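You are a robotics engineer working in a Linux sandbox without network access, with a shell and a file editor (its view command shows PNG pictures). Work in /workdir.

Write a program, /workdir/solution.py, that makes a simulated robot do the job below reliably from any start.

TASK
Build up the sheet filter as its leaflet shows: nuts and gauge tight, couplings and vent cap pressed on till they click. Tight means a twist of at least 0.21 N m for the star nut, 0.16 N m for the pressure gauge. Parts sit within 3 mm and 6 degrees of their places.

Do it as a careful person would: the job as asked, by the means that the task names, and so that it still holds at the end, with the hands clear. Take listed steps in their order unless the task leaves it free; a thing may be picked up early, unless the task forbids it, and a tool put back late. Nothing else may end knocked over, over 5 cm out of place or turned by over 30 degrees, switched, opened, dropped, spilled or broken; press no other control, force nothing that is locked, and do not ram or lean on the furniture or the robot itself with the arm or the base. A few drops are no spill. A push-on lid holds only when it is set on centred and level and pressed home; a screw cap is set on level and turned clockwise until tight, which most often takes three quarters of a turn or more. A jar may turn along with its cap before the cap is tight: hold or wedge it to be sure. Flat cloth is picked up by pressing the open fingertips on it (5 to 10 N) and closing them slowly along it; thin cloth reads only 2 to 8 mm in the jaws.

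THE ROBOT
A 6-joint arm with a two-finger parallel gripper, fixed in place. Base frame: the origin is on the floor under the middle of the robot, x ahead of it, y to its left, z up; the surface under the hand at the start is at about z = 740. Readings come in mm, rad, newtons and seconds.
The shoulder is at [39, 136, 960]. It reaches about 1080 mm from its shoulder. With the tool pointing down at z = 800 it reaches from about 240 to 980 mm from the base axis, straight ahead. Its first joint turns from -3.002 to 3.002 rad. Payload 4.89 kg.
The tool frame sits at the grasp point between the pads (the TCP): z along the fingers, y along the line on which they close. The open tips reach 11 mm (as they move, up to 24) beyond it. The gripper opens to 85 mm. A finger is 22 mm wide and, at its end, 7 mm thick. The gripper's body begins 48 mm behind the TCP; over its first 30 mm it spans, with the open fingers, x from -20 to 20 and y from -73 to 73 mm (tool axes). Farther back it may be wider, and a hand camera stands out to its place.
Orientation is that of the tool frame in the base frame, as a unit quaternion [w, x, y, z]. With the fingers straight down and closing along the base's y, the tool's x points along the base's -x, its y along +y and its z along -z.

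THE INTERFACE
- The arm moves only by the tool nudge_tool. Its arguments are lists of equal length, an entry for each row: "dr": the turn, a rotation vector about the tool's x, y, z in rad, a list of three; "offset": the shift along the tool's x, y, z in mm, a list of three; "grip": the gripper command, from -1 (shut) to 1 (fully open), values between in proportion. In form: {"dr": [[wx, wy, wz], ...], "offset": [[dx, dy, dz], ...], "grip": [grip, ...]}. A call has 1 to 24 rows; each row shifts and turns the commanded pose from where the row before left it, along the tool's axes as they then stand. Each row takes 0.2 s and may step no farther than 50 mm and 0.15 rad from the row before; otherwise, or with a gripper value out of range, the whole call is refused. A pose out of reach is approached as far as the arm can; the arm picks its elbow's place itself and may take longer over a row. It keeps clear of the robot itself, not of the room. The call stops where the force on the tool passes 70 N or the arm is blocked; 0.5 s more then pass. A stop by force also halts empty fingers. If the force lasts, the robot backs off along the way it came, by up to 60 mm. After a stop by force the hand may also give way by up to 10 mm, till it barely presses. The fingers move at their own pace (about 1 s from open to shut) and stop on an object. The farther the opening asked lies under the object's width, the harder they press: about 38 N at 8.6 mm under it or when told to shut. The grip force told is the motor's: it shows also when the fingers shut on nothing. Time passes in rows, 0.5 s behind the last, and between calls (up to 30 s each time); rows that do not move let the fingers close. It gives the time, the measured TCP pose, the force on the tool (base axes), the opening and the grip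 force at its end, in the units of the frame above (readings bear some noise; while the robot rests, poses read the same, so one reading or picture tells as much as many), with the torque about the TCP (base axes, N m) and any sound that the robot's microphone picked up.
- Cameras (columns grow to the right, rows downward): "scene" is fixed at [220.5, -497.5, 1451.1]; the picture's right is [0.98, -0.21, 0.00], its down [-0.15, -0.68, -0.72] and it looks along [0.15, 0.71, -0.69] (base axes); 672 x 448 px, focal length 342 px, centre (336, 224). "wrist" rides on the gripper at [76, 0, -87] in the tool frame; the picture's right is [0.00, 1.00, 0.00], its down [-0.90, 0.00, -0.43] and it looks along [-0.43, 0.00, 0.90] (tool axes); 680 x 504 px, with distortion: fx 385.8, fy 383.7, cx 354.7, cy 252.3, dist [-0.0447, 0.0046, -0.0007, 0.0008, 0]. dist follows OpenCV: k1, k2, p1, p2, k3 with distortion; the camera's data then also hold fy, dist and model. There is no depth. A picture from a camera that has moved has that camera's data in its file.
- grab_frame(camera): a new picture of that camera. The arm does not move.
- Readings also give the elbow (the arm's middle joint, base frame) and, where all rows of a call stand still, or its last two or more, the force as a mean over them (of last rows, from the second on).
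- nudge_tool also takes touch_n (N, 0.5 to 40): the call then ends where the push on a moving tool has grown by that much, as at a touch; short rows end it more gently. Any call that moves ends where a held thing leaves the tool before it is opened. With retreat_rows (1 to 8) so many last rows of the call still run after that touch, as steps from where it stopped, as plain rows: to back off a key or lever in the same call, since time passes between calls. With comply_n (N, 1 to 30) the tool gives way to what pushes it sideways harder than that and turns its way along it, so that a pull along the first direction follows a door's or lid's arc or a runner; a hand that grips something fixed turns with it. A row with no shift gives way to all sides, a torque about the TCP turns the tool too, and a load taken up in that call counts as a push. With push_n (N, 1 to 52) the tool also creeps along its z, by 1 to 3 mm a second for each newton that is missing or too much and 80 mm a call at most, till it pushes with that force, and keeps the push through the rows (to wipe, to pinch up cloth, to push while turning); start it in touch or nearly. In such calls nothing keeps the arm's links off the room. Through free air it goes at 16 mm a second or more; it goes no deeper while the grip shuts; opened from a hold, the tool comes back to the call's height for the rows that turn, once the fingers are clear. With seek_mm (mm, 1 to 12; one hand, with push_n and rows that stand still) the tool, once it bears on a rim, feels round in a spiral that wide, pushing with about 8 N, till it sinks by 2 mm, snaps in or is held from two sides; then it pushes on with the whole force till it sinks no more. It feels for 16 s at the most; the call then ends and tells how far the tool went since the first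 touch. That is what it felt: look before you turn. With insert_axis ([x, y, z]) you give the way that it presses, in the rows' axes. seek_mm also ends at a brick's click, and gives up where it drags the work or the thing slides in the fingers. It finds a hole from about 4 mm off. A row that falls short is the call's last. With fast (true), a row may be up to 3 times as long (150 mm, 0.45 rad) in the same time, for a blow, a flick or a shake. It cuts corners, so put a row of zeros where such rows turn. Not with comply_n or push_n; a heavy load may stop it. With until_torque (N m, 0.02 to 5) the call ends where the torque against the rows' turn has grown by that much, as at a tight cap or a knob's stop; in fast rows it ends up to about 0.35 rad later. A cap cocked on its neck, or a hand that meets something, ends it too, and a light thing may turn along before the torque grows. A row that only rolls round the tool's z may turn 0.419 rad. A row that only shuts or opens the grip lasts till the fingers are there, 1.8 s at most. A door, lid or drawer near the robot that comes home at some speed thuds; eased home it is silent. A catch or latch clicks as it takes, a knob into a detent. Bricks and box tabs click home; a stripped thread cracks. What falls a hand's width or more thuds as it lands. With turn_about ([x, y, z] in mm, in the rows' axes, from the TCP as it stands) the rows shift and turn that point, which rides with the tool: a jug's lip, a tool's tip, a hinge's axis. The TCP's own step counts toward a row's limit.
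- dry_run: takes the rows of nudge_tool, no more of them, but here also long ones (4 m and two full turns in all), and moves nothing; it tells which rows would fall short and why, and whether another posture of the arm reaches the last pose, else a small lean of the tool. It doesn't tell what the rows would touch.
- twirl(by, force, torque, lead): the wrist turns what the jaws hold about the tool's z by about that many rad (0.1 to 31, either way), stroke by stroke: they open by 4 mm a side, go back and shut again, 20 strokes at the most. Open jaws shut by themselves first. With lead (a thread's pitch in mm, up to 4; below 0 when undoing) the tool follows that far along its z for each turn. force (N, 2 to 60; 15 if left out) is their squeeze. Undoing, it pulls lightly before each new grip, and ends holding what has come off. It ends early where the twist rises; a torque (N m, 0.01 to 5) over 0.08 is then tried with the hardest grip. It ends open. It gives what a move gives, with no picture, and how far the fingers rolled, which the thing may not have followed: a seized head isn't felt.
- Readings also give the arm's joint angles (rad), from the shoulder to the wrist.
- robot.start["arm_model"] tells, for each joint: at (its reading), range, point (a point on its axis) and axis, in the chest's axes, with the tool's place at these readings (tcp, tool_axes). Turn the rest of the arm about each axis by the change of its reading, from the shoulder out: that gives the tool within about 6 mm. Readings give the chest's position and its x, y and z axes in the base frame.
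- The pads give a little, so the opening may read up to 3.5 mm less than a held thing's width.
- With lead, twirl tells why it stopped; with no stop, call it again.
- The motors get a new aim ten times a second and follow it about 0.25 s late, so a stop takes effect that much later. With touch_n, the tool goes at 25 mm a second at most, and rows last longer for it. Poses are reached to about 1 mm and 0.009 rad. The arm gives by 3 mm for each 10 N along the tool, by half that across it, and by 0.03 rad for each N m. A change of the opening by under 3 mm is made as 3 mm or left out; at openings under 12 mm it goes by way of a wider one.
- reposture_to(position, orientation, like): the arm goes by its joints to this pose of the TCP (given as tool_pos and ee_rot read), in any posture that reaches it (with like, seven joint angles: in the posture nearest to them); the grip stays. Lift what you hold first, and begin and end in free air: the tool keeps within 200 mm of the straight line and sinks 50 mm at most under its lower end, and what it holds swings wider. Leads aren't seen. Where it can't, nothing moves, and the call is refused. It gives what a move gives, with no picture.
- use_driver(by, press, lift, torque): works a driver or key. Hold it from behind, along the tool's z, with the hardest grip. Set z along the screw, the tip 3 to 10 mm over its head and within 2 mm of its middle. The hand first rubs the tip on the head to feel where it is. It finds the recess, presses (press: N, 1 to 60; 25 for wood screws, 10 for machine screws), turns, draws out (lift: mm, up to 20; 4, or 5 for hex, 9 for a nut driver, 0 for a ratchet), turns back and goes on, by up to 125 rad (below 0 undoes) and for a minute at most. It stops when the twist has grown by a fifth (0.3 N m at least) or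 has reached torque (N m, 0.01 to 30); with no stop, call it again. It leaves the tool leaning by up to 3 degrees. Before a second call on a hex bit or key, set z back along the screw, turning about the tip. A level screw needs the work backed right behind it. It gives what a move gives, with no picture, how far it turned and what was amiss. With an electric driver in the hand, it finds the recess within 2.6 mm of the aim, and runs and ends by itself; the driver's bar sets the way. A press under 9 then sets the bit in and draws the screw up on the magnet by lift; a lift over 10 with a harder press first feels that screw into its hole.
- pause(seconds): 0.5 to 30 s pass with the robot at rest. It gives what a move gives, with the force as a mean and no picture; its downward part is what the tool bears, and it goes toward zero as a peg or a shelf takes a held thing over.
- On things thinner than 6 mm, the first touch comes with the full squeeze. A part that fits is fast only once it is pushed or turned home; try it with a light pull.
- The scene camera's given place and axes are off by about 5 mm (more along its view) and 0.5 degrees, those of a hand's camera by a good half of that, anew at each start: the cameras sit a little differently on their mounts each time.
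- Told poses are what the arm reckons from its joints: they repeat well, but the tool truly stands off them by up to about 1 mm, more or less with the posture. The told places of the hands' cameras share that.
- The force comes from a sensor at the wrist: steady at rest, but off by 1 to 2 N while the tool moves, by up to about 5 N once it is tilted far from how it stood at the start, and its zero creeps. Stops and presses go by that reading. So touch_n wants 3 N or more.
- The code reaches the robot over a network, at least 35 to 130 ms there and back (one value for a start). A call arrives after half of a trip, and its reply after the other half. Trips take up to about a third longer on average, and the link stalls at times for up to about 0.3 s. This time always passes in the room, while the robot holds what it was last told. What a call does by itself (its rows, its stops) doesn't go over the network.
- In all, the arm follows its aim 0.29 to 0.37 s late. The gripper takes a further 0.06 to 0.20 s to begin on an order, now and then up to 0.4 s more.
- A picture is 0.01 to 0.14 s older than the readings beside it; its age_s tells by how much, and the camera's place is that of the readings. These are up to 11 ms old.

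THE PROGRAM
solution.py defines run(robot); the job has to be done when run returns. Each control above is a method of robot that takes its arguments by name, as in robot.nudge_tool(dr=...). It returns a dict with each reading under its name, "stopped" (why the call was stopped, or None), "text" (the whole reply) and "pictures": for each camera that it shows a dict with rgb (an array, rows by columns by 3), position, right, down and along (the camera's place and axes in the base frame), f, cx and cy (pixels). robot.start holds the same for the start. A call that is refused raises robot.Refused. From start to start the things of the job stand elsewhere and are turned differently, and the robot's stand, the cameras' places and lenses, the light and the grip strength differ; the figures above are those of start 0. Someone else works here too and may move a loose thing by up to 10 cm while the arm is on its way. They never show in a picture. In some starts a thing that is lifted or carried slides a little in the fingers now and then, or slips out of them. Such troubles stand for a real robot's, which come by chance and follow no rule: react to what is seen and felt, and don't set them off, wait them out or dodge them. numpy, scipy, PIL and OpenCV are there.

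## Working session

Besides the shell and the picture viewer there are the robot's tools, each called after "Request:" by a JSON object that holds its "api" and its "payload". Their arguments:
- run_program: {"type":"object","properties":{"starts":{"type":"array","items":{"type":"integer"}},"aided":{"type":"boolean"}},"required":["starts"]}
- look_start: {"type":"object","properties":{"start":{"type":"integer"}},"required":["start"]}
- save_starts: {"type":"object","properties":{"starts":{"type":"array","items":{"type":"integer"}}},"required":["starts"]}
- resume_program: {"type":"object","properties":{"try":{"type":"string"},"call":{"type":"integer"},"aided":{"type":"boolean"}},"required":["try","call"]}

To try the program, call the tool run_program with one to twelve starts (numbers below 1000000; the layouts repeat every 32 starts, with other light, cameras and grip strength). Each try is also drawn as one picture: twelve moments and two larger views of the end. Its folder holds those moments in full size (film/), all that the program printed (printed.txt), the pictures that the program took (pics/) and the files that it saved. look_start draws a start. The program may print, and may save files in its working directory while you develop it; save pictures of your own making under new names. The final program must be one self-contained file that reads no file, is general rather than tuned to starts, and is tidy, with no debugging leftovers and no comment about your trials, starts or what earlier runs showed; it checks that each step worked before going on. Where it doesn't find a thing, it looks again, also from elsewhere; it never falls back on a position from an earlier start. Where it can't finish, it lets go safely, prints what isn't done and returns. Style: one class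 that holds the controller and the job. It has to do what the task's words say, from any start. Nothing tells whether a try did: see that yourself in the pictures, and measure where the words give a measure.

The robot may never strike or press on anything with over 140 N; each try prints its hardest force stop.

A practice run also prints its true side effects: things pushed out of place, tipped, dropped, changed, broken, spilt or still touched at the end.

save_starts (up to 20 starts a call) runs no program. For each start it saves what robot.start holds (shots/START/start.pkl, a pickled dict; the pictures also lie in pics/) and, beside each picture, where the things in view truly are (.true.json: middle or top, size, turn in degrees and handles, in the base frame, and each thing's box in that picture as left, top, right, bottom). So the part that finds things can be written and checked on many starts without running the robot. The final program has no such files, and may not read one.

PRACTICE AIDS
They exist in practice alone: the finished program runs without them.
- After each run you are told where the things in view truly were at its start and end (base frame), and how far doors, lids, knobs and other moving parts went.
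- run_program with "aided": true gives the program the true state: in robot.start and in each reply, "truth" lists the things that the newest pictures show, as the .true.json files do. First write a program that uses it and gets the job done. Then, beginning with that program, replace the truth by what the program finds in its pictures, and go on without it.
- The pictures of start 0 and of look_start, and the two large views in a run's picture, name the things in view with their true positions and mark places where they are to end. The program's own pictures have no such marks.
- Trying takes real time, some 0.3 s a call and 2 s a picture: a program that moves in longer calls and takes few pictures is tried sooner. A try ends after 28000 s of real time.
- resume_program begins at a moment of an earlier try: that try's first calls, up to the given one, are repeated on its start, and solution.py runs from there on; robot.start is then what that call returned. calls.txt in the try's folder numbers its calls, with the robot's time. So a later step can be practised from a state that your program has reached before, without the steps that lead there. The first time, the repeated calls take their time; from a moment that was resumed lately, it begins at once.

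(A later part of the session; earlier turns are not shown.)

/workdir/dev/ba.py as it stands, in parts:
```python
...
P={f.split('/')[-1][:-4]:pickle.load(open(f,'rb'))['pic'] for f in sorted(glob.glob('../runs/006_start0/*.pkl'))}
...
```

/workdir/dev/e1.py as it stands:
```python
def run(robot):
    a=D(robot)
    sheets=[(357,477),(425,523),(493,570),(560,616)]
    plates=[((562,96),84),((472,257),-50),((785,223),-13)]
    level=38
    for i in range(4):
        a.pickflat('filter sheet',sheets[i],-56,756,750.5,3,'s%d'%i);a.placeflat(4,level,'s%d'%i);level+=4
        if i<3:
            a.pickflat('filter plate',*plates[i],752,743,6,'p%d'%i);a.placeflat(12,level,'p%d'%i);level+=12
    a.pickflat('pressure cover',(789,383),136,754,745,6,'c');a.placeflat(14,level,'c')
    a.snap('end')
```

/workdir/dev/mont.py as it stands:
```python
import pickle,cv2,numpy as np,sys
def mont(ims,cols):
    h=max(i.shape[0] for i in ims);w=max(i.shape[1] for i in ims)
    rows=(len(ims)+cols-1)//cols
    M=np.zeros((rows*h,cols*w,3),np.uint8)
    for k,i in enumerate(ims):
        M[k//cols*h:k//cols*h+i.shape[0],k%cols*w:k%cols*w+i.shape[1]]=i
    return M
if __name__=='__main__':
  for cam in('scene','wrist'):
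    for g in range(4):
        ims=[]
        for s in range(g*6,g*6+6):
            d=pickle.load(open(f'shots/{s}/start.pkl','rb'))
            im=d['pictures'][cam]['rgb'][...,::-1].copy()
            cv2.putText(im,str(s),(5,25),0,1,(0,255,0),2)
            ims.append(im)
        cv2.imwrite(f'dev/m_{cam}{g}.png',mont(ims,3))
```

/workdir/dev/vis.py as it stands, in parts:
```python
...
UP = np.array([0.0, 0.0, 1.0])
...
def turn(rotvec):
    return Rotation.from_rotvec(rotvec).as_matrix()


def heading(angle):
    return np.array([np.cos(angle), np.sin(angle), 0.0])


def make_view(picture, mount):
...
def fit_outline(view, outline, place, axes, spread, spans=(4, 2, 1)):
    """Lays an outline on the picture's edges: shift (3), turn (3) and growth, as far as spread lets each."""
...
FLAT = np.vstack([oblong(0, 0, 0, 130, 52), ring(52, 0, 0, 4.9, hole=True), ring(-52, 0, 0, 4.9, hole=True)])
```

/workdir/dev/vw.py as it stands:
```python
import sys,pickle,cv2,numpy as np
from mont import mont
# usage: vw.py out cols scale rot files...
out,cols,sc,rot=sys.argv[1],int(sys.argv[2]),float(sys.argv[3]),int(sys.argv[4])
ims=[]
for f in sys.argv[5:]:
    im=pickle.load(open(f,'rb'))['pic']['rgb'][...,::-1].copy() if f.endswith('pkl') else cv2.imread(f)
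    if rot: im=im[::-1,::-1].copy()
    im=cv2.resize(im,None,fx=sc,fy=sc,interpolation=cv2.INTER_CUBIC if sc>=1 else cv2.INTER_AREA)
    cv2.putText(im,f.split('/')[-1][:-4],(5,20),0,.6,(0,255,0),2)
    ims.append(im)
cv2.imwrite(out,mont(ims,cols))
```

```bash
cd /workdir; head -30 runs/011_start0/printed.txt | cut -c1-220
```

```text
s0 fit [357.41 477.55 756.  ] -55.68203848196194 1.0 0.18932945425354933
down t 8.8 p [357.7, 475.6, 809.2] q [0.001, 0.911, 0.413, -0.001] F [0.3, 0.2, 0.4] T [-0.04, 0.04, 0.02] w 66.4 0.1 stop None
closed t 10.2 p [357.7, 475.5, 809.2] q [-0.003, 0.911, 0.413, 0.002] F [0.4, 0.1, 0.4] T [-0.02, 0.04, 0.0] w 49.2 0.0 stop None
s0h inhand [-1.96  0.22 21.87] [ 1.02 -3.66 -1.38] 0.22330097087378642 -1.073762018943987
err [-237.46   88.96   40.65]
in t 19.9 p [357.0, 473.3, 842.5] q [-0.008, 0.912, 0.409, 0.012] F [0.1, 0.6, 0.3] T [-0.09, 0.01, 0.01] w 49.2 0.1 stop None
s0 bottom at 76.55149648361282 want 38
retry t 24.0 p [356.0, 472.8, 842.4] q [-0.008, 0.912, 0.409, 0.012] F [0.7, 0.0, -0.2] T [-0.02, 0.1, 0.01] w 49.2 0.2 stop None
bottom at 76.4514964836128
retry t 28.2 p [357.6, 473.9, 842.2] q [-0.008, 0.912, 0.409, 0.012] F [0.5, 0.0, 0.1] T [-0.01, 0.07, 0.02] w 49.2 0.0 stop None
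bottom at 76.25149648361287
retry t 32.4 p [357.2, 472.7, 842.1] q [-0.008, 0.912, 0.409, 0.012] F [0.1, 0.1, 0.3] T [-0.01, 0.01, 0.02] w 49.2 0.1 stop None
bottom at 76.15149648361285
retry t 36.5 p [356.0, 473.4, 842.6] q [-0.008, 0.912, 0.409, 0.012] F [0.2, 0.2, 0.3] T [-0.04, 0.03, 0.0] w 49.2 0.0 stop None
bottom at 76.65149648361285
retry t 40.7 p [356.8, 472.1, 841.9] q [-0.008, 0.912, 0.409, 0.012] F [0.3, 0.4, -0.1] T [-0.07, 0.04, 0.01] w 49.2 0.1 stop None
bottom at 75.9514964836128
retry t 44.9 p [357.1, 474.4, 841.5] q [-0.009, 0.911, 0.413, 0.012] F [0.4, 0.2, 0.1] T [-0.03, 0.05, 0.01] w 49.2 0.1 stop None
bottom at 75.55149648361282
open t 46.3 p [357.1, 474.4, 841.5] q [-0.009, 0.911, 0.413, 0.012] F [0.3, 0.4, 0.2] T [-0.05, 0.04, 0.01] w 62.4 0.0 stop None
    >> mean force: [0.3, 0.29, 0.07]
p0 fit [562.  96. 752.] 84.0 0.0 0.0
down t 55.6 p [63.3, 482.9, 813.6] q [-0.016, 0.009, 1.0, -0.005] F [0.1, 0.5, 0.3] T [-0.07, 0.01, 0.01] w 66.4 0.1 stop None
closed t 57.4 p [63.3, 482.9, 813.6] q [-0.016, 0.009, 1.0, -0.005] F [0.5, 0.4, 0.3] T [-0.06, 0.06, 0.01] w 46.4 0.1 stop None
p0h inhand [ 1.91  0.02 14.76] [-2.65 -3.78 -1.25] 0.2621359223300971 -3.945536320721079
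err [-241.65   86.97   39.42]
in t 70.3 p [355.3, 470.1, 846.7] q [-0.036, 0.912, 0.409, 0.0] F [0.4, 0.2, -0.3] T [-0.02, 0.05, 0.01] w 46.4 0.0 stop None
p0 bottom at 80.11500952141955 want 42
retry t 74.5 p [354.3, 469.9, 846.8] q [-0.036, 0.912, 0.409, 0.0] F [0.5, 0.2, -0.2] T [-0.02, 0.06, 0.01] w 46.4 0.2 stop None
bottom at 80.21500952141946
```

View /workdir/runs/011_start0/film.png

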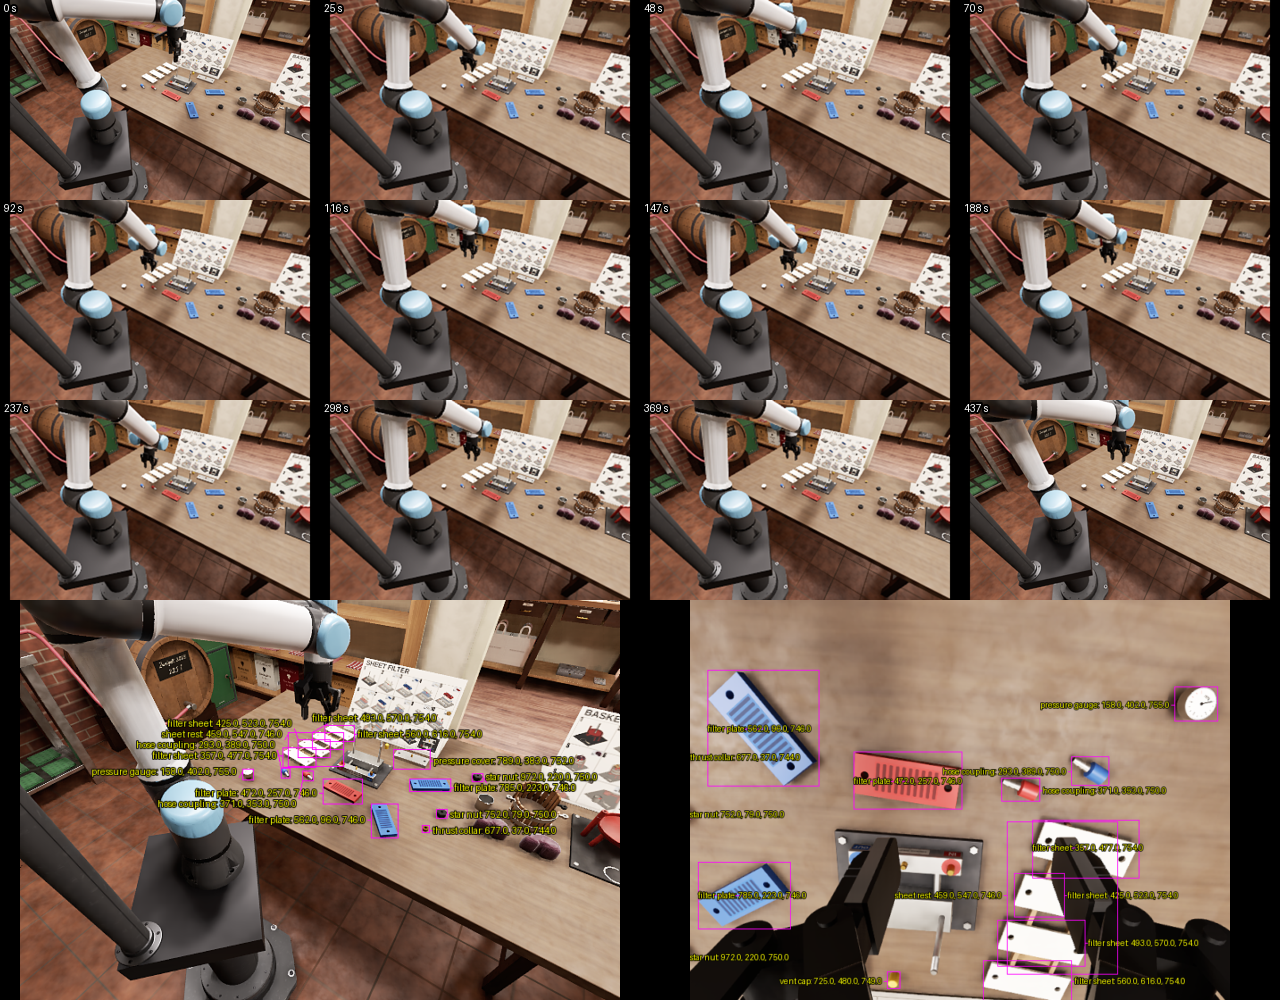

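```bash
cd /workdir; head -20 runs/011_start0/calls.txt; python -c "
import pickle
for n in ('s0a','s0h','s0d','p0a'):
    d=pickle.load(open('runs/011_start0/%s.pkl'%n,'rb'));print(d['last']['text']);print(d['last']['stopped'],d['pic']['position']);print()
"
```

```text
1 2.3 s nudge_tool
2 3.4 s nudge_tool
3 3.5 s grab_frame
4 6.4 s nudge_tool
5 7.3 s nudge_tool
6 8.8 s nudge_tool
7 10.2 s nudge_tool
8 11.7 s nudge_tool
9 12.6 s nudge_tool
10 13.4 s nudge_tool
11 13.5 s grab_frame
12 14.4 s nudge_tool
13 15.3 s nudge_tool
14 19.9 s nudge_tool
15 20.8 s nudge_tool
16 21.7 s nudge_tool
17 24.0 s nudge_tool
18 24.9 s nudge_tool
19 25.9 s nudge_tool
20 28.2 s nudge_tool
clock: 3.4
tool_pos: [356.6, 476.7, 855.4]
ee_rot: [0.0, 0.47, 0.882, -0.002]
contact_force: [0.2, 0.3, 0.3]
wrist_torque: [-0.04, 0.04, 0.02]
gripper_width: 66.4
gripper_force: 0.1
joint angles: [0.773, 0.367, 0.0, 1.927, 2.288, 1.571, 1.752]
elbow: [164.2, 111.0, 1357.0]
joints allow a turn about the tool's z of: [1.222, -4.712]
chest position: [-0.3, 0.1, 960.1]
chest axes: [[1.0, 0.0, 0.0], [0.0, 1.0, 0.0], [0.0, 0.0, 1.0]]
None [314.3 540.2 942.3]

clock: 13.4
tool_pos: [359.0, 475.2, 947.9]
ee_rot: [-0.003, 0.911, 0.413, -0.002]
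contact_force: [-0.1, 0.0, 0.2]
wrist_torque: [0.0, -0.01, 0.01]
gripper_width: 49.2
gripper_force: 0.1
joint angles: [0.764, 0.234, 0.0, 1.822, 2.054, 1.564, 3.054]
elbow: [125.9, 73.2, 1373.0]
joints allow a turn about the tool's z of: [0.0, -6.109]
chest position: [-0.3, 0.1, 960.1]
chest axes: [[1.0, 0.0, 0.0], [0.0, 1.0, 0.0], [0.0, 0.0, 1.0]]
None [ 409.9  532.3 1034.6]

clock: 44.9
tool_pos: [357.1, 474.4, 841.5]
ee_rot: [-0.009, 0.911, 0.413, 0.012]
contact_force: [0.4, 0.2, 0.1]
wrist_torque: [-0.03, 0.05, 0.01]
gripper_width: 49.2
gripper_force: 0.1
joint angles: [0.766, 0.377, 0.0, 1.97, 2.375, 1.564, 3.056]
elbow: [168.1, 113.1, 1354.9]
joints allow a turn about the tool's z of: [0.0, -6.109]
chest position: [-0.3, 0.1, 960.1]
chest axes: [[1.0, 0.0, 0.0], [0.0, 1.0, 0.0], [0.0, 0.0, 1.0]]
None [406.1 529.7 930.7]

clock: 53.0
tool_pos: [66.3, 483.9, 901.6]
ee_rot: [-0.016, 0.009, 1.0, -0.006]
contact_force: [0.0, 0.1, 0.1]
wrist_torque: [0.01, 0.01, 0.02]
gripper_width: 66.4
gripper_force: 0.0
joint angles: [1.264, 0.129, 0.0, 2.086, 2.196, 1.543, 1.281]
elbow: [70.0, 55.0, 1381.2]
joints allow a turn about the tool's z of: [1.745, -4.189]
chest position: [-0.3, 0.1, 960.1]
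chest axes: [[1.0, 0.0, 0.0], [0.0, 1.0, 0.0], [0.0, 0.0, 1.0]]
None [ -6.8 486.4 991. ]
```

```bash
cd /workdir; cat > dev/tab3.py <<'EOF'
import pickle,json,numpy as np,glob
np.set_printoptions(precision=1,suppress=True,linewidth=200)
ab={'filter sheet':'S','filter plate':'P','pressure cover':'CV','thrust collar':'col','star nut':'nut','pressure gauge':'G','hose coupling':'cpl','vent cap':'cap','sheet rest':'rest'}
for s in range(32):
    st=pickle.load(open(f'shots/{s}/start.pkl','rb'));m=st['arm_model'];P=np.array(m['point'])
    th={}
    for f in glob.glob(f'shots/{s}/pics/*.true.json'):
        for t in json.load(open(f))['things']: th[(t['name'],*t['centre'])]=t
    far=sorted([(round(float(np.hypot(t['centre'][0]-60,t['centre'][1]))),ab.get(t['name'],t['name']),round((t['yaw']-np.degrees(np.arctan2(t['centre'][1],t['centre'][0]-60))+180)%360-180)) for t in th.values() if t['name'] in ab])
    z=set(t['foot_top_z'][0] for t in th.values() if t['name'] in ab)
    print(s,st['chest position'],P[0],z,len(far),'min',far[0][:2],' '.join('%s%d/%d'%(n,r,y) for r,n,y in far if r>895))
EOF
python dev/tab3.py
```

```text
0 [-0.3, 0.1, 960.1] [60.  0.  0.] {752.0, 740.0} 15 min (414, 'G') col931/-113 nut938/-130
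1 [0.0, 0.0, 960.0] [60.  0.  0.] {752.0, 740.0} 14 min (577, 'P') CV909/-71 nut934/-59
2 [0.1, 0.1, 960.0] [60.  0.  0.] {752.0, 740.0} 12 min (522, 'cpl') 
3 [-0.0, 0.2, 960.0] [60.  0.  0.] {752.0, 740.0} 14 min (505, 'G') P901/-123 CV982/-70 nut1061/154
4 [0.0, -0.1, 960.0] [60.  0.  0.] {752.0, 740.0} 14 min (541, 'P') G967/162 nut1046/-115
5 [0.1, -0.0, 960.0] [60.  0.  0.] {752.0, 740.0} 16 min (440, 'col') P910/-138
6 [0.0, 0.1, 959.9] [60.  0.  0.] {752.0, 740.0} 16 min (356, 'cpl') nut921/-148
7 [-0.0, 0.1, 959.9] [60.  0.  0.] {752.0, 740.0} 15 min (454, 'nut') 
8 [-0.0, 0.2, 960.1] [60.  0.  0.] {752.0, 740.0} 15 min (519, 'G') CV911/39
9 [-0.0, 0.0, 960.0] [60.  0.  0.] {752.0, 740.0} 16 min (400, 'cpl') col905/80
10 [0.1, 0.1, 959.9] [60.  0.  0.] {752.0, 740.0} 15 min (509, 'P') 
11 [-0.0, -0.1, 960.1] [60.  0.  0.] {752.0, 740.0} 16 min (468, 'P') cap926/119 CV1046/-46
12 [0.2, 0.0, 959.8] [60.  0.  0.] {752.0, 740.0} 16 min (351, 'col') col944/0
13 [0.1, -0.1, 960.0] [60.  0.  0.] {752.0, 740.0} 13 min (442, 'P') P965/40
14 [-0.1, -0.0, 959.9] [60.  0.  0.] {752.0, 740.0} 13 min (522, 'col') CV896/-167 G969/66
15 [-0.1, 0.0, 960.0] [60.  0.  0.] {752.0, 740.0} 16 min (381, 'cap') P941/-8
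16 [0.0, -0.2, 960.0] [60.  0.  0.] {752.0, 740.0} 16 min (425, 'col') P918/25
17 [0.0, 0.1, 960.1] [60.  0.  0.] {752.0, 740.0} 13 min (529, 'P') 
18 [0.2, -0.0, 960.1] [60.  0.  0.] {752.0, 740.0} 16 min (402, 'S') 
19 [0.1, 0.2, 960.2] [60.  0.  0.] {752.0, 740.0} 16 min (578, 'S') cap897/-85 col916/-168 nut964/88 G977/-163
20 [0.0, 0.1, 959.9] [60.  0.  0.] {752.0, 740.0} 16 min (423, 'G') cpl969/-179
21 [0.0, -0.1, 960.0] [60.  0.  0.] {752.0, 740.0} 15 min (556, 'P') S898/-104 cap908/-11 CV920/-73 G948/174 P1020/-74
22 [0.2, 0.1, 960.1] [60.  0.  0.] {752.0, 740.0} 16 min (566, 'S') nut977/-156 CV1043/-46
23 [0.1, -0.1, 959.9] [60.  0.  0.] {752.0, 740.0} 15 min (457, 'P') P1000/46
24 [0.0, 0.1, 960.0] [60.  0.  0.] {752.0, 740.0} 16 min (522, 'S') col977/3
25 [-0.0, -0.1, 960.0] [60.  0.  0.] {752.0, 740.0} 16 min (411, 'P') nut932/158
26 [-0.1, 0.1, 960.0] [60.  0.  0.] {752.0, 740.0} 16 min (516, 'cpl') nut945/146 CV1037/122
27 [-0.1, 0.1, 959.9] [60.  0.  0.] {752.0, 740.0} 13 min (396, 'cpl') nut938/114
28 [0.0, 0.0, 960.1] [60.  0.  0.] {752.0, 740.0} 16 min (524, 'S') CV1004/-77
29 [0.0, -0.1, 959.9] [60.  0.  0.] {752.0, 740.0} 15 min (518, 'col') P971/-146 cpl1010/-158
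30 [-0.0, 0.1, 960.1] [60.  0.  0.] {752.0, 740.0} 16 min (391, 'cpl') 
31 [-0.1, 0.2, 959.8] [60.  0.  0.] {752.0, 740.0} 16 min (406, 'G') nut961/121 nut964/-95
```

```bash
cd /workdir; cat > dev/core.py <<'EOF'

UPPER_ARM, FOREARM, SIDE_STEP, WRIST_LINK, HAND = 425.0, 392.0, 134.0, 100.0, 242.0
ROLL_LIMIT = 3.0


def hand_axes(yaw, tilt=0.0):
    """Tool axes with x toward yaw and the fingers down, then tilted about the closing line to point toward yaw."""
    return turn(UP * yaw) @ np.diag([1.0, -1.0, -1.0]) @ turn([0, tilt, 0])


def tip_reach(opening):
    return np.sqrt(57.1 ** 2 - (opening / 2 - 4.9) ** 2) - 32.0


def posture_of(pivot, place, axes):
    """The arm's azimuth, the wrist's distance and height from the shoulder, and the hand's pitch, lean and roll."""
    x, z = axes[:, 0], axes[:, 2]
    wrist = place - HAND * z - pivot
    azimuth = np.arctan2(wrist[1], wrist[0]) - np.arcsin(min(SIDE_STEP / np.hypot(*wrist[:2]), 1))
    ahead, left = heading(azimuth), heading(azimuth + np.pi / 2)
    pitch = np.arctan2(z @ ahead, -z[2])
    link = -np.cos(pitch) * ahead - np.sin(pitch) * UP
    joint = wrist + WRIST_LINK * link
    roll = np.arctan2(np.cross(link, x) @ z, link @ x)
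    return np.array([azimuth, joint @ ahead, joint[2], pitch, np.arcsin(z @ left), roll])


def pose_of(pivot, posture):
    azimuth, distance, height, pitch, lean, roll = posture
    ahead, left = heading(azimuth), heading(azimuth + np.pi / 2)
    link = -np.cos(pitch) * ahead - np.sin(pitch) * UP
    z = np.cos(lean) * (np.sin(pitch) * ahead - np.cos(pitch) * UP) + np.sin(lean) * left
    x = np.cos(roll) * link + np.sin(roll) * np.cross(z, link)
    place = pivot + distance * ahead + height * UP + SIDE_STEP * left - WRIST_LINK * link + HAND * z
    return place, np.column_stack([x, np.cross(z, x), z])


def rotvec(axes):
    return Rotation.from_matrix(axes).as_rotvec()


class Core:
    def __init__(self, robot):
        self.robot = robot
        self.state = robot.start
        self.pivot = np.array([60.0, 0, 960])
        self.aim, self.aim_axes = self.pose()
        self.opening = 85.0
        self.mount = np.zeros(6)

    def pose(self):
        w, x, y, z = self.state["ee_rot"]
        return np.array(self.state["tool_pos"], float), Rotation.from_quat([x, y, z, w]).as_matrix()

    def follow(self, poses, **options):
        """Leads the tool through the poses; tells whether it got to the last one."""
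        for first in range(0, len(poses), 24):
            turns, shifts, start = [], [], self.aim
            for place, axes in poses[first:first + 24]:
                turns.append(rotvec(self.aim_axes.T @ axes).tolist())
                shifts.append((self.aim_axes.T @ (place - self.aim)).tolist())
                self.aim, self.aim_axes = place, axes
            grip = [float(np.clip(self.opening / 42.5 - 1, -1, 1))] * len(turns)
            self.state = self.robot.nudge_tool(dr=turns, offset=shifts, grip=grip, **options)
            place, axes = self.pose()
            way = self.aim - start
            if self.state["stopped"] and "touch_n" in options and way @ way > 1e-6:
                self.aim = start + way * ((place - start) @ way) / (way @ way)
            miss, twist = place - self.aim, rotvec(self.aim_axes.T @ axes)
            if np.linalg.norm(miss) > 4 or np.linalg.norm(twist) > 0.03:
                self.aim, self.aim_axes = place, axes
                return False
            if self.state["stopped"]:
                return False
            if not options and np.linalg.norm(self.state["contact_force"]) < 3:
                self.aim = self.aim + miss * (1 if np.linalg.norm(miss) > 1.5 else 0.2)
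                self.aim_axes = self.aim_axes @ turn(twist * (1 if np.linalg.norm(twist) > 0.008 else 0.2))
        return True

    def slide(self, place, axes=None, step=40.0, **options):
        twist = np.zeros(3) if axes is None else rotvec(self.aim_axes.T @ axes)
        way = np.asarray(place, float) - self.aim
        count = int(max(np.linalg.norm(way) / step, np.linalg.norm(twist) / 0.14)) + 1
        parts = np.arange(1, count + 1) / count
        return self.follow([(self.aim + way * s, self.aim_axes @ turn(twist * s)) for s in parts], **options)

    def swing(self, place, axes):
        start, end = posture_of(self.pivot, self.aim, self.aim_axes), posture_of(self.pivot, place, axes)
        for count in range(1, 200):
            poses = [pose_of(self.pivot, start + (end - start) * s) for s in np.linspace(0, 1, count + 1)]
            if all(np.linalg.norm(b[0] - a[0]) < 45 and np.linalg.norm(rotvec(a[1].T @ b[1])) < 0.145
                   for a, b in zip(poses, poses[1:])):
                return self.follow(poses[1:])

    def hold_still(self, rows=1, **options):
        return self.follow([(self.aim, self.aim_axes)] * rows, **options)

    def set_jaws(self, opening):
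        self.opening = opening
        self.hold_still()
        return self.state["gripper_width"]
EOF
cat > dev/lib1.py <<'EOF'

import pickle
np.set_printoptions(precision=2,suppress=True,linewidth=200)
O=np.array([597.88,385.84,740]);BY=np.radians(-45.04);U=heading(BY);V=heading(BY+np.pi/2);Z=UP
CAL=np.array([-1.587,.488,4.114,-.00236,.00288,.00152])
class D(Core):
    def __init__(s,robot):
        super().__init__(robot);s.mount=CAL
        l=s.state;s.opening=l['gripper_width']-(3 if l['gripper_force']>5 else 0)-(6 if l['gripper_force']>28 else 0)
    def show(s,tag='',full=True):
        l=s.state
        print(tag,'t',l['clock'],'p',l['tool_pos'],'F',l['contact_force'],'T',l['wrist_torque'],'w',l['gripper_width'],l['gripper_force'],'stop',l['stopped'])
        known=('clock','tool_pos','ee_rot','contact_force','wrist_torque','gripper_width','gripper_force','joint angles','elbow','joints allow','chest','mean force')
        for l in l['text'].split('\n'):
            if not l.startswith(known) and l!=s.state['stopped']:print('    >>',l)
    def view(s,name,cam='wrist'):
        r=s.robot.grab_frame(camera=cam);pic=r['pictures'][cam]
        pickle.dump(dict(pic=pic,last={k:v for k,v in s.state.items() if k!='pictures'},truth=r.get('truth')),open(name+'.pkl','wb'))
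        s.truth=r.get('truth',[]);return make_view(pic,s.mount)
    def near(s,name,c):
        tr=s.truth['things'] if isinstance(s.truth,dict) else s.truth
        t=[t for t in tr if t['name']==name];t.sort(key=lambda t:np.hypot(*(np.array(t['centre'][:2])-c[:2])))
        return t[0]
    def best(s,p,yaw,period=np.pi,tilt=0,roll=0.):
        c=[hand_axes(yaw+k*period,tilt) for k in range(round(2*np.pi/period))]
        return min(c,key=lambda R:abs(posture_of(s.pivot,np.array(p,float),R)[5]-roll))
    def up(s,z=920): s.slide([*s.aim[:2],z])
    def over(s,p,R,z=920,**kw):
        if s.aim[2]<z-5: s.up(z)
        if not s.swing(np.array([p[0],p[1],max(z,p[2])]),R):s.show('SWING FAILED')
        if p[2]<z: s.slide(p,R,**kw)
    def pickflat(s,name,c,yaw,ztop,tipz,sq,tag):
        c=np.array(c,float);s.opening=66
        R=s.best([*c,800],np.radians(yaw));s.over([*c,ztop+100],R)
        v=s.view(tag+'a');t=s.near(name,c)
        if np.hypot(*(np.array(t['centre'][:2])-c))>4:
            print('moved',t);return s.pickflat(name,t['centre'][:2],t['yaw'],ztop,tipz,sq,tag)
        cc,A,ok,g=fit_outline(v,FLAT,np.array([*t['centre'][:2],ztop]),turn([0,0,np.radians(t['yaw'])]),[3,3,0,0,0,.03,.3])
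        R=s.best(cc,np.arctan2(A[1,0],A[0,0]))
        s.slide([*cc[:2],tipz+40],R);s.slide([*cc[:2],tipz+20.6],R,touch_n=8)
        s.set_jaws(52-sq);s.show(tag+' closed')
        s.up()
    def inhand(s,tag):
        v=s.view(tag);p,R=s.pose()
        cc,A,ok,g=fit_outline(v,FLAT,p+R@[0,0,13],R@np.diag([1,-1,-1.]),[5,2,5,.03,.1,.05,.3],(5,3,1.5,1))
        loc=R.T@(cc-p);Al=R.T@A
        print(tag,'inhand',loc,np.degrees(rotvec(Al@np.diag([1,-1,-1.]))),round(ok.mean(),2),round(g,2))
        return loc,Al
    def placeflat(s,thick,level,tag):
        R=hand_axes(BY+np.pi);s.over([*O[:2],910],R)
        loc,Al=s.inhand(tag+'h')
        want=turn([0,0,BY+np.pi]);R=want@Al.T
        at=lambda h:O+Z*(h+thick)-R@loc
        bottom=lambda:(s.pose()[0]+R@loc)[2]-740-thick
        s.slide(at(140),R);s.slide(at(132),R);print('err',s.pose()[0]-at(132))
        s.slide(at(level-1.5),R,touch_n=6);s.show('in');print(tag,'bottom at',bottom(),'want',level)
        for k in range(6):
            h=bottom()
            if h<level+2:break
            d=[U,-U,V,-V,U+V,-U-V][k]*.9
            s.slide(s.aim+Z*2,R);s.slide(at(h+2)+d,R);s.slide(at(level-1.5)+d,R,touch_n=6);s.show('retry');print('bottom at',bottom())
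        s.view(tag+'d')
        s.set_jaws(62);s.up()
EOF
sed -i 's/a.snap(/a.view(/' dev/e1.py
cat > mk.sh <<'EOF'
cat dev/vis.py dev/core.py dev/lib1.py dev/e1.py > solution.py
EOF
sh mk.sh; python -c "
from solution import *
import pickle
s=pickle.load(open('shots/0/start.pkl','rb'))
class R: start=s
a=D(R);p=posture_of(a.pivot,*a.pose());print(p,pose_of(a.pivot,p));print(hand_axes(0,.5))"
```

```text
[  0.15 309.83 361.2    0.    -0.     0.15] (array([ 445.2,  194.7, 1079.4]), array([[-1., -0.,  0.],
       [-0.,  1.,  0.],
       [-0., -0., -1.]]))
[[ 0.88  0.    0.48]
 [ 0.   -1.    0.  ]
 [ 0.48  0.   -0.88]]
```

Request:
{"api": "run_program", "payload": {"starts": [0], "aided": true}}

```text
start 0: the program ran to its end; ended at 191 s after 135 calls; force stops 0; side effects: none; picture: runs/012_start0/film.png
truly, at the start (base frame, mm): filter sheet middle [357.0, 477.0, 754.0], turned -56.0 degrees; filter plate middle [562.0, 96.0, 746.0], turned 84.0 degrees; filter sheet middle [425.0, 523.0, 754.0], turned -56.0 degrees; filter plate middle [472.0, 257.0, 746.0], turned -50.0 degrees; filter sheet middle [493.0, 570.0, 754.0], turned -56.0 degrees; filter plate middle [785.0, 223.0, 746.0], turned -13.0 degrees; filter sheet middle [560.0, 616.0, 754.0], turned -56.0 degrees; pressure cover middle [789.0, 383.0, 752.0], turned 136.0 degrees; thrust collar middle [934.0, 322.0, 744.0], turned -93.0 degrees; thrust collar middle [677.0, 37.0, 744.0], turned 88.0 degrees; star nut middle [752.0, 79.0, 750.0], turned 137.0 degrees; star nut middle [972.0, 220.0, 750.0], turned -116.0 degrees; pressure gauge middle [158.0, 402.0, 755.0], turned -73.0 degrees; hose coupling middle [371.0, 353.0, 750.0], turned -63.0 degrees; hose coupling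 middle [293.0, 389.0, 750.0], turned -71.0 degrees
truly, at the end (base frame, mm): filter sheet middle [598.0, 385.0, 780.0], turned 135.0 degrees; filter plate middle [539.0, 168.0, 746.0], turned 31.0 degrees; filter sheet middle [598.0, 385.0, 784.0], turned 135.0 degrees; filter plate middle [598.0, 385.0, 792.0], turned -45.0 degrees; filter sheet middle [598.0, 386.0, 800.0], turned 135.0 degrees; filter plate middle [598.0, 385.0, 808.0], turned -45.0 degrees; filter sheet middle [597.0, 385.0, 816.0], turned 135.0 degrees; pressure cover middle [597.0, 386.0, 830.0], turned 135.0 degrees; thrust collar middle [677.0, 37.0, 744.0], turned 88.0 degrees; star nut middle [752.0, 79.0, 750.0], turned 137.0 degrees; star nut middle [972.0, 220.0, 750.0], turned -116.0 degrees; pressure gauge middle [158.0, 402.0, 755.0], turned -73.0 degrees; hose coupling middle [371.0, 353.0, 750.0], turned -63.0 degrees; hose coupling middle [293.0, 389.0, 750.0], turned -71.0 degrees; vent cap middle [725.0, 480.0, 749.0], turned -147.0 degrees; sheet rest middle [459.0, 547.0, 746.0], turned -56.0 degrees
660635 want 42
s1 closed t 61.1 p [425.4, 523.1, 770.9] F [0.5, 0.4, 0.4] T [-0.06, 0.05, 0.01] w 52.0 17.2 stop None
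s1h inhand [-0.11  0.44 14.47] [-0.09 -0.06 -0.08] 0.93 -0.07
err [0.28 0.38 0.43]
in t 74.3 p [598.0, 385.4, 811.0] F [0.3, 0.1, 0.3] T [-0.03, 0.05, 0.02] w 52.0 17.1 stop None
s1 bottom at 52.52962942402712 want 54
p1 closed t 84.4 p [473.3, 257.7, 763.8] F [0.2, -0.6, 1.3] T [-0.05, -0.07, -0.03] w 52.0 22.4 stop None
p1h inhand [ 0.37  0.45 11.93] [ 0.06 -0.29 -0.08] 0.79 -0.14
err [-0.16 -0.01 -0.03]
in t 94.1 p [597.8, 385.4, 820.7] F [0.5, 0.1, -0.6] T [0.0, 0.06, 0.02] w 52.0 21.9 stop None
p1 bottom at 56.774924673521014 want 58
s2 closed t 106.8 p [493.2, 569.8, 771.6] F [0.7, 0.0, 0.7] T [0.02, 0.07, 0.01] w 52.0 17.2 stop None
s2h inhand [ 0.37  0.3  15.57] [ 0.3  -0.3   0.11] 0.95 0.05
err [-0.42 -0.15 -0.16]
in t 118.6 p [598.5, 385.1, 867.5] F [0.4, 0.2, 1.0] T [0.0, 0.1, 0.02] w 52.0 17.2 stop stopped in row 2: the force on the tool changed by as much as was asked; the commanded pose now lies on the row's line, as far along as the tool got
s2 bottom at 107.9372192332853 want 70
retry t 121.5 p [598.3, 385.2, 867.4] F [0.0, 0.2, 0.0] T [-0.02, 0.0, 0.01] w 52.0 17.0 stop stopped in row 1: the force on the tool changed by as much as was asked; the commanded pose now lies on the row's line, as far along as the tool got
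bottom at 107.83721923328528
retry t 125.7 p [597.6, 385.6, 827.8] F [0.5, 0.3, 0.1] T [-0.04, 0.05, 0.01] w 52.0 17.3 stop None
bottom at 68.23721923328526
p2 closed t 136.1 p [785.5, 223.8, 763.6] F [0.6, -0.2, 0.7] T [-0.02, 0.06, 0.01] w 52.0 22.0 stop None
p2h inhand [ 0.47  0.59 11.34] [-0.2  -0.22  0.12] 0.85 -0.15
err [ 0.34 -0.38  0.06]
in t 145.4 p [598.1, 385.1, 835.9] F [0.6, -0.1, -0.8] T [0.02, 0.08, 0.0] w 52.0 22.1 stop None
p2 bottom at 72.5569729395421 want 74
s3 closed t 158.1 p [560.9, 615.9, 771.5] F [1.1, 0.2, 2.2] T [-0.01, 0.16, 0.01] w 52.0 17.4 stop None
s3h inhand [ 0.21  0.33 15.49] [ 0.22 -0.22 -0.01] 0.96 0.06
err [-0.5   0.52  0.51]
in t 170.0 p [597.4, 385.1, 843.8] F [0.6, 0.2, 0.3] T [-0.02, 0.09, 0.01] w 52.0 16.9 stop None
s3 bottom at 84.31109734087624 want 86
c closed t 180.1 p [789.4, 383.4, 766.3] F [0.0, -0.3, 3.2] T [0.07, 0.04, 0.07] w 52.0 21.7 stop None
ch inhand [ 0.17  0.76 12.08] [-0.11 -0.2  -0.  ] 1.0 -0.2
err [ 0.19 -0.17  0.12]
in t 188.5 p [597.0, 385.5, 854.6] F [0.4, -0.2, -2.1] T [0.04, 0.04, 0.01] w 52.0 22.3 stop None
c bottom at 88.5234401465575 want 90
```

```bash
cd /workdir; head -24 runs/012_start0/printed.txt | cut -c1-200; cd dev; python vw.py a.png 3 .7 0 ../runs/012_start0/{s0d,p0a,p0h,s1d,p1d,cd}.pkl
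```

```text
s0 closed t 9.0 p [356.9, 477.2, 771.5] F [0.2, 0.3, 0.3] T [-0.04, 0.03, 0.0] w 52.0 17.2 stop None
s0h inhand [ 0.52  0.62 15.3 ] [-0.04 -0.11 -0.09] 0.94 -0.03
err [-0.34  0.58  0.7 ]
in t 22.7 p [598.0, 385.0, 797.5] F [-0.9, -0.1, 4.5] T [-0.09, 0.01, 0.0] w 52.0 16.9 stop None
s0 bottom at 38.20321632014554 want 38
p0 closed t 35.6 p [563.0, 95.9, 764.4] F [0.3, 0.2, 0.3] T [-0.05, 0.06, 0.02] w 52.0 22.4 stop None
SWING FAILED t 39.6 p [600.6, 236.7, 920.5] F [0.4, 0.6, -0.2] T [-0.07, 0.05, 0.0] w 46.0 0.1 stop stopped in row 9: the held thing left the tool; the commanded pose is now the measured one
    >> heard: thud
p0h inhand [-2.59 -1.19 13.38] [ 2.88  2.93 -1.25] 0.21 -2.2
err [ 0.21 -0.05  0.33]
in t 48.2 p [596.3, 388.8, 806.2] F [0.2, 0.2, 0.2] T [-0.03, 0.03, 0.02] w 46.0 0.1 stop None
p0 bottom at 40.928631666660635 want 42
s1 closed t 61.1 p [425.4, 523.1, 770.9] F [0.5, 0.4, 0.4] T [-0.06, 0.05, 0.01] w 52.0 17.2 stop None
s1h inhand [-0.11  0.44 14.47] [-0.09 -0.06 -0.08] 0.93 -0.07
err [0.28 0.38 0.43]
in t 74.3 p [598.0, 385.4, 811.0] F [0.3, 0.1, 0.3] T [-0.03, 0.05, 0.02] w 52.0 17.1 stop None
s1 bottom at 52.52962942402712 want 54
p1 closed t 84.4 p [473.3, 257.7, 763.8] F [0.2, -0.6, 1.3] T [-0.05, -0.07, -0.03] w 52.0 22.4 stop None
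p1h inhand [ 0.37  0.45 11.93] [ 0.06 -0.29 -0.08] 0.79 -0.14
err [-0.16 -0.01 -0.03]
in t 94.1 p [597.8, 385.4, 820.7] F [0.5, 0.1, -0.6] T [0.0, 0.06, 0.02] w 52.0 21.9 stop None
p1 bottom at 56.774924673521014 want 58
s2 closed t 106.8 p [493.2, 569.8, 771.6] F [0.7, 0.0, 0.7] T [0.02, 0.07, 0.01] w 52.0 17.2 stop None
s2h inhand [ 0.37  0.3  15.57] [ 0.3  -0.3   0.11] 0.95 0.05
```

View /workdir/dev/a.png

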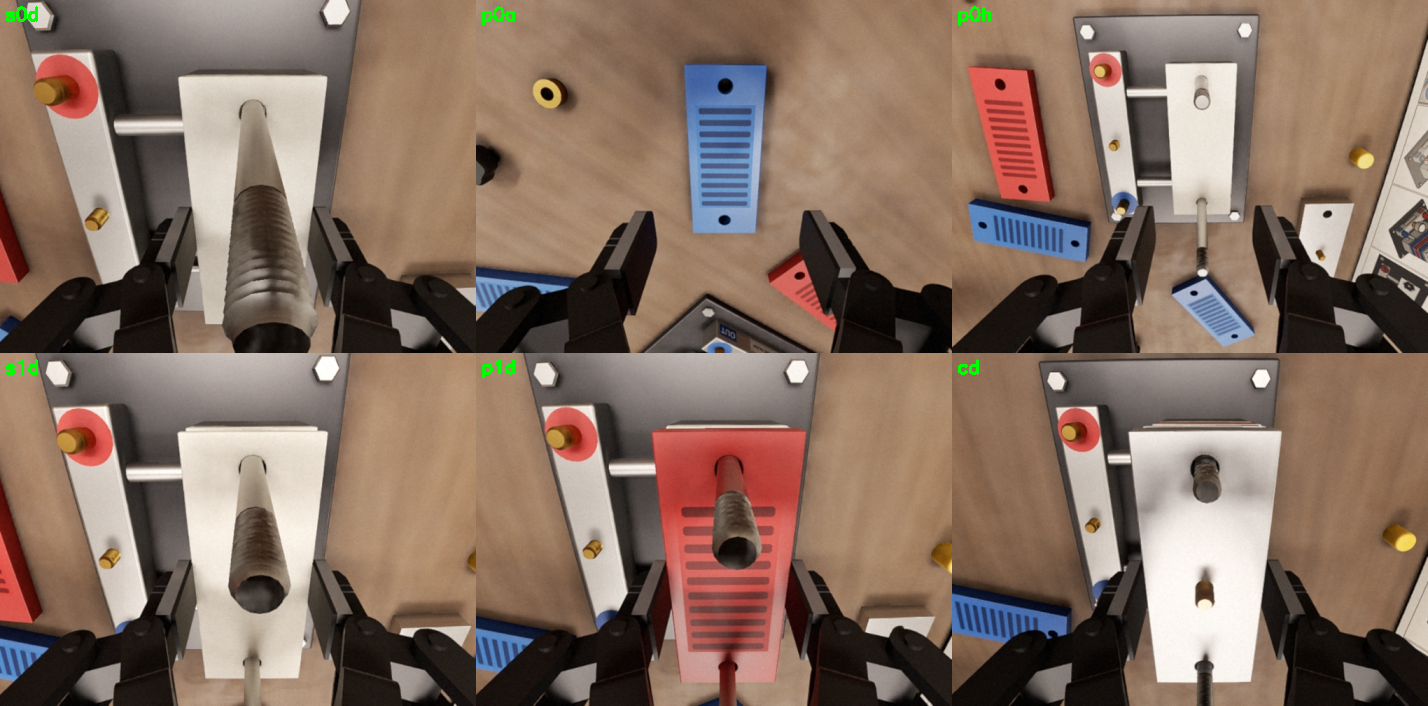

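```bash
cd /workdir; python - <<'EOF'
s=open('dev/lib1.py').read()
s=s.replace("""        loc,Al=s.inhand(tag+'h')
""","""        if s.state['gripper_force']<5:
            s.view(tag+'lost');return False
        loc,Al=s.inhand(tag+'h')
""")
s=s.replace("""        s.set_jaws(62);s.up()
""","""        s.set_jaws(62);s.up();return True
""")
open('dev/lib1.py','w').write(s)
EOF
cat > dev/e1.py <<'EOF'
def run(robot):
    a=D(robot)
    sheets=[(357,477),(425,523),(493,570),(560,616)]
    plates=[((562,96),84),((472,257),-50),((785,223),-13)]
    level=38
    for i in range(4):
        a.pickflat('filter sheet',sheets[i],-56,756,750.5,3,'s%d'%i);a.placeflat(4,level,'s%d'%i);level+=4
        if i<3:
            a.pickflat('filter plate',*plates[i],752,743,9,'p%d'%i)
            if not a.placeflat(12,level,'p%d'%i):
                t=a.near('filter plate',np.array([550,160]));print(t)
                a.pickflat('filter plate',t['centre'][:2],t['yaw'],752,743,9,'p%d'%i);a.placeflat(12,level,'p%d'%i)
            level+=12
    a.pickflat('pressure cover',(789,383),136,754,745,9,'c');a.placeflat(14,level,'c')
    a.view('end')
EOF
sh mk.sh
```

```text
(no output)
```

Request:
{"api": "run_program", "payload": {"starts": [0], "aided": true}}

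```text
start 0: the program ran to its end; ended at 200 s after 141 calls; force stops 0; side effects: none; picture: runs/013_start0/film.png
truly, at the start (base frame, mm): filter sheet middle [357.0, 477.0, 754.0], turned -56.0 degrees; filter plate middle [562.0, 96.0, 746.0], turned 84.0 degrees; filter sheet middle [425.0, 523.0, 754.0], turned -56.0 degrees; filter plate middle [472.0, 257.0, 746.0], turned -50.0 degrees; filter sheet middle [493.0, 570.0, 754.0], turned -56.0 degrees; filter plate middle [785.0, 223.0, 746.0], turned -13.0 degrees; filter sheet middle [560.0, 616.0, 754.0], turned -56.0 degrees; pressure cover middle [789.0, 383.0, 752.0], turned 136.0 degrees; thrust collar middle [934.0, 322.0, 744.0], turned -93.0 degrees; thrust collar middle [677.0, 37.0, 744.0], turned 88.0 degrees; star nut middle [752.0, 79.0, 750.0], turned 137.0 degrees; star nut middle [972.0, 220.0, 750.0], turned -116.0 degrees; pressure gauge middle [158.0, 402.0, 755.0], turned -73.0 degrees; hose coupling middle [371.0, 353.0, 750.0], turned -63.0 degrees; hose coupling middle [293.0, 389.0, 750.0], turned -71.0 degrees
truly, at the end (base frame, mm): filter sheet middle [597.0, 386.0, 780.0], turned 135.0 degrees; filter plate middle [598.0, 385.0, 788.0], turned -45.0 degrees; filter sheet middle [597.0, 385.0, 796.0], turned 135.0 degrees; filter plate middle [598.0, 385.0, 804.0], turned -45.0 degrees; filter sheet middle [598.0, 385.0, 812.0], turned 135.0 degrees; filter plate middle [598.0, 385.0, 820.0], turned -45.0 degrees; filter sheet middle [591.0, 522.0, 749.0], turned -120.0 degrees; pressure cover middle [598.0, 385.0, 838.0], turned 135.0 degrees; thrust collar middle [677.0, 37.0, 744.0], turned 88.0 degrees; star nut middle [752.0,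 79.0, 750.0], turned 137.0 degrees; star nut middle [972.0, 220.0, 750.0], turned -116.0 degrees; pressure gauge middle [158.0, 402.0, 755.0], turned -73.0 degrees; hose coupling middle [371.0, 353.0, 750.0], turned -63.0 degrees; hose coupling middle [293.0, 389.0, 750.0], turned -71.0 degrees; vent cap middle [725.0, 480.0, 749.0], turned -147.0 degrees; sheet rest middle [459.0, 547.0, 746.0], turned -56.0 degrees
e
p0 bottom at 41.56754703515253 want 42
s1 closed t 66.5 p [425.1, 522.7, 771.5] F [0.8, 0.6, 0.5] T [-0.07, 0.09, 0.0] w 52.0 17.4 stop None
s1h inhand [ 0.01  0.79 15.19] [ 0.05 -0.39  0.07] 0.97 0.06
err [-0.1  -0.59  0.02]
in t 79.9 p [597.1, 385.3, 814.2] F [0.4, -0.1, 0.8] T [0.03, 0.04, 0.02] w 52.0 17.2 stop stopped in row 2: the force on the tool changed by as much as was asked; the commanded pose now lies on the row's line, as far along as the tool got
s1 bottom at 55.01603080025734 want 54
p1 closed t 89.9 p [472.1, 257.8, 764.0] F [0.6, -0.2, 0.5] T [0.06, 0.08, -0.01] w 52.0 36.9 stop None
{'name': 'filter plate', 'centre': [472.0, 252.0, 746.0], 'size': [130.0, 52.0, 12.0], 'yaw': -41.0, 'tilt': 0, 'foot_top_z': [740.0, 752.0]}
p1 closed t 103.3 p [471.4, 253.5, 763.6] F [0.4, -0.1, 0.0] T [0.02, 0.05, 0.01] w 52.0 37.2 stop None
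p1h inhand [-0.59  0.34 11.8 ] [-0.16 -0.6  -0.15] 0.81 -0.17
err [-0.13  0.14  0.29]
in t 113.0 p [597.7, 386.3, 821.7] F [0.4, 0.2, 2.3] T [-0.13, -0.06, 0.03] w 52.0 37.4 stop None
p1 bottom at 57.89013383405131 want 58
s2 closed t 125.6 p [492.7, 569.2, 771.4] F [0.3, 0.1, 0.6] T [-0.01, 0.06, 0.01] w 52.0 17.3 stop None
s2h inhand [-0.26  0.53 15.61] [ 0.01 -0.33 -0.  ] 0.95 0.07
err [-0.28 -0.48 -0.01]
in t 138.1 p [597.5, 385.2, 829.7] F [-0.5, 0.3, 4.4] T [-0.15, -0.04, 0.0] w 52.0 17.3 stop None
s2 bottom at 70.08894961453677 want 70
p2 closed t 150.3 p [785.5, 222.6, 762.9] F [0.5, 0.3, 0.2] T [-0.03, 0.08, 0.01] w 52.0 37.0 stop None
p2h inhand [ 0.47  0.55 10.91] [ 0.15 -0.3   0.27] 0.78 -0.19
err [-0.14  0.44  0.09]
in t 159.9 p [598.1, 385.0, 837.1] F [0.1, 0.2, 0.3] T [-0.05, 0.01, -0.01] w 52.0 37.1 stop stopped in row 2: the force on the tool changed by as much as was asked; the commanded pose now lies on the row's line, as far along as the tool got
p2 bottom at 74.19303911194754 want 74
s3 closed t 173.1 p [560.8, 615.6, 771.3] F [0.6, -0.5, 0.6] T [0.07, 0.08, 0.01] w 52.0 17.5 stop None
SWING FAILED t 177.2 p [589.1, 508.9, 919.8] F [0.7, -0.1, -0.2] T [0.01, 0.1, 0.01] w 46.8 0.0 stop stopped in row 10: the held thing left the tool; the commanded pose is now the measured one
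c closed t 188.7 p [789.7, 383.7, 766.1] F [-0.3, -0.2, 0.0] T [-0.05, -0.16, -0.01] w 52.0 30.0 stop None
ch inhand [ 0.31  0.51 11.82] [-0.38 -0.13 -0.04] 0.99 -0.15
err [0.19 0.6  0.18]
in t 197.2 p [598.4, 385.4, 855.7] F [1.0, -0.1, 0.7] T [-0.03, -0.06, 0.02] w 52.0 30.8 stop None
c bottom at 89.87664807267447 want 90
```

```bash
cd /workdir; head -12 runs/013_start0/printed.txt | cut -c1-200; sed -n 28,50p runs/013_start0/calls.txt | tr '\n' ';'; cd dev; python vw.py a.png 2 .9 0 ../runs/013_start0/{p1lost,s3lost}.pkl
```

```text
s0 closed t 9.0 p [357.2, 477.3, 771.4] F [0.2, 0.3, 0.4] T [-0.03, 0.03, 0.01] w 52.0 17.4 stop None
p0 closed t 27.1 p [561.7, 96.4, 763.8] F [0.4, 0.3, 0.2] T [0.01, 0.05, 0.01] w 52.0 36.4 stop None
SWING FAILED t 30.9 p [600.1, 237.0, 919.3] F [0.3, 0.3, -0.4] T [-0.03, 0.03, 0.01] w 42.8 0.1 stop stopped in row 9: the held thing left the tool; the commanded pose is now the measured one
    >> heard: thud
{'name': 'filter plate', 'centre': [588.0, 195.0, 746.0], 'size': [130.0, 52.0, 12.0], 'yaw': 24.0, 'tilt': 0, 'foot_top_z': [740.0, 752.0]}
p0 closed t 42.4 p [588.4, 194.8, 763.8] F [0.9, 0.2, -0.1] T [-0.03, 0.11, 0.01] w 52.0 31.3 stop None
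p0h inhand [ 0.72  0.49 12.24] [ 0.21 -0.09  0.27] 0.85 -0.16
err [ 0.97  0.06 -0.23]
in t 53.7 p [598.0, 384.6, 805.8] F [0.8, -0.2, 1.6] T [-0.16, -0.04, 0.04] w 52.0 30.9 stop None
p0 bottom at 41.56754703515253 want 42
s1 closed t 66.5 p [425.1, 522.7, 771.5] F [0.8, 0.6, 0.5] T [-0.07, 0.09, 0.0] w 52.0 17.4 stop None
s1h inhand [ 0.01  0.79 15.19] [ 0.05 -0.39  0.07] 0.97 0.06
28 42.4 s nudge_tool;29 43.9 s nudge_tool;30 46.6 s nudge_tool;31 47.5 s nudge_tool;32 47.5 s grab_frame;33 48.5 s nudge_tool;34 49.4 s nudge_tool;35 53.7 s nudge_tool;36 53.8 s grab_frame;37 55.1 s nudge_tool;38 56.4 s nudge_tool;39 61.3 s nudge_tool;40 62.4 s nudge_tool;41 62.5 s grab_frame;42 63.6 s nudge_tool;43 65.1 s nudge_tool;44 66.5 s nudge_tool;45 68.0 s nudge_tool;46 73.0 s nudge_tool;47 73.9 s nudge_tool;48 73.9 s grab_frame;49 74.9 s nudge_tool;50 75.8 s nudge_tool;
```

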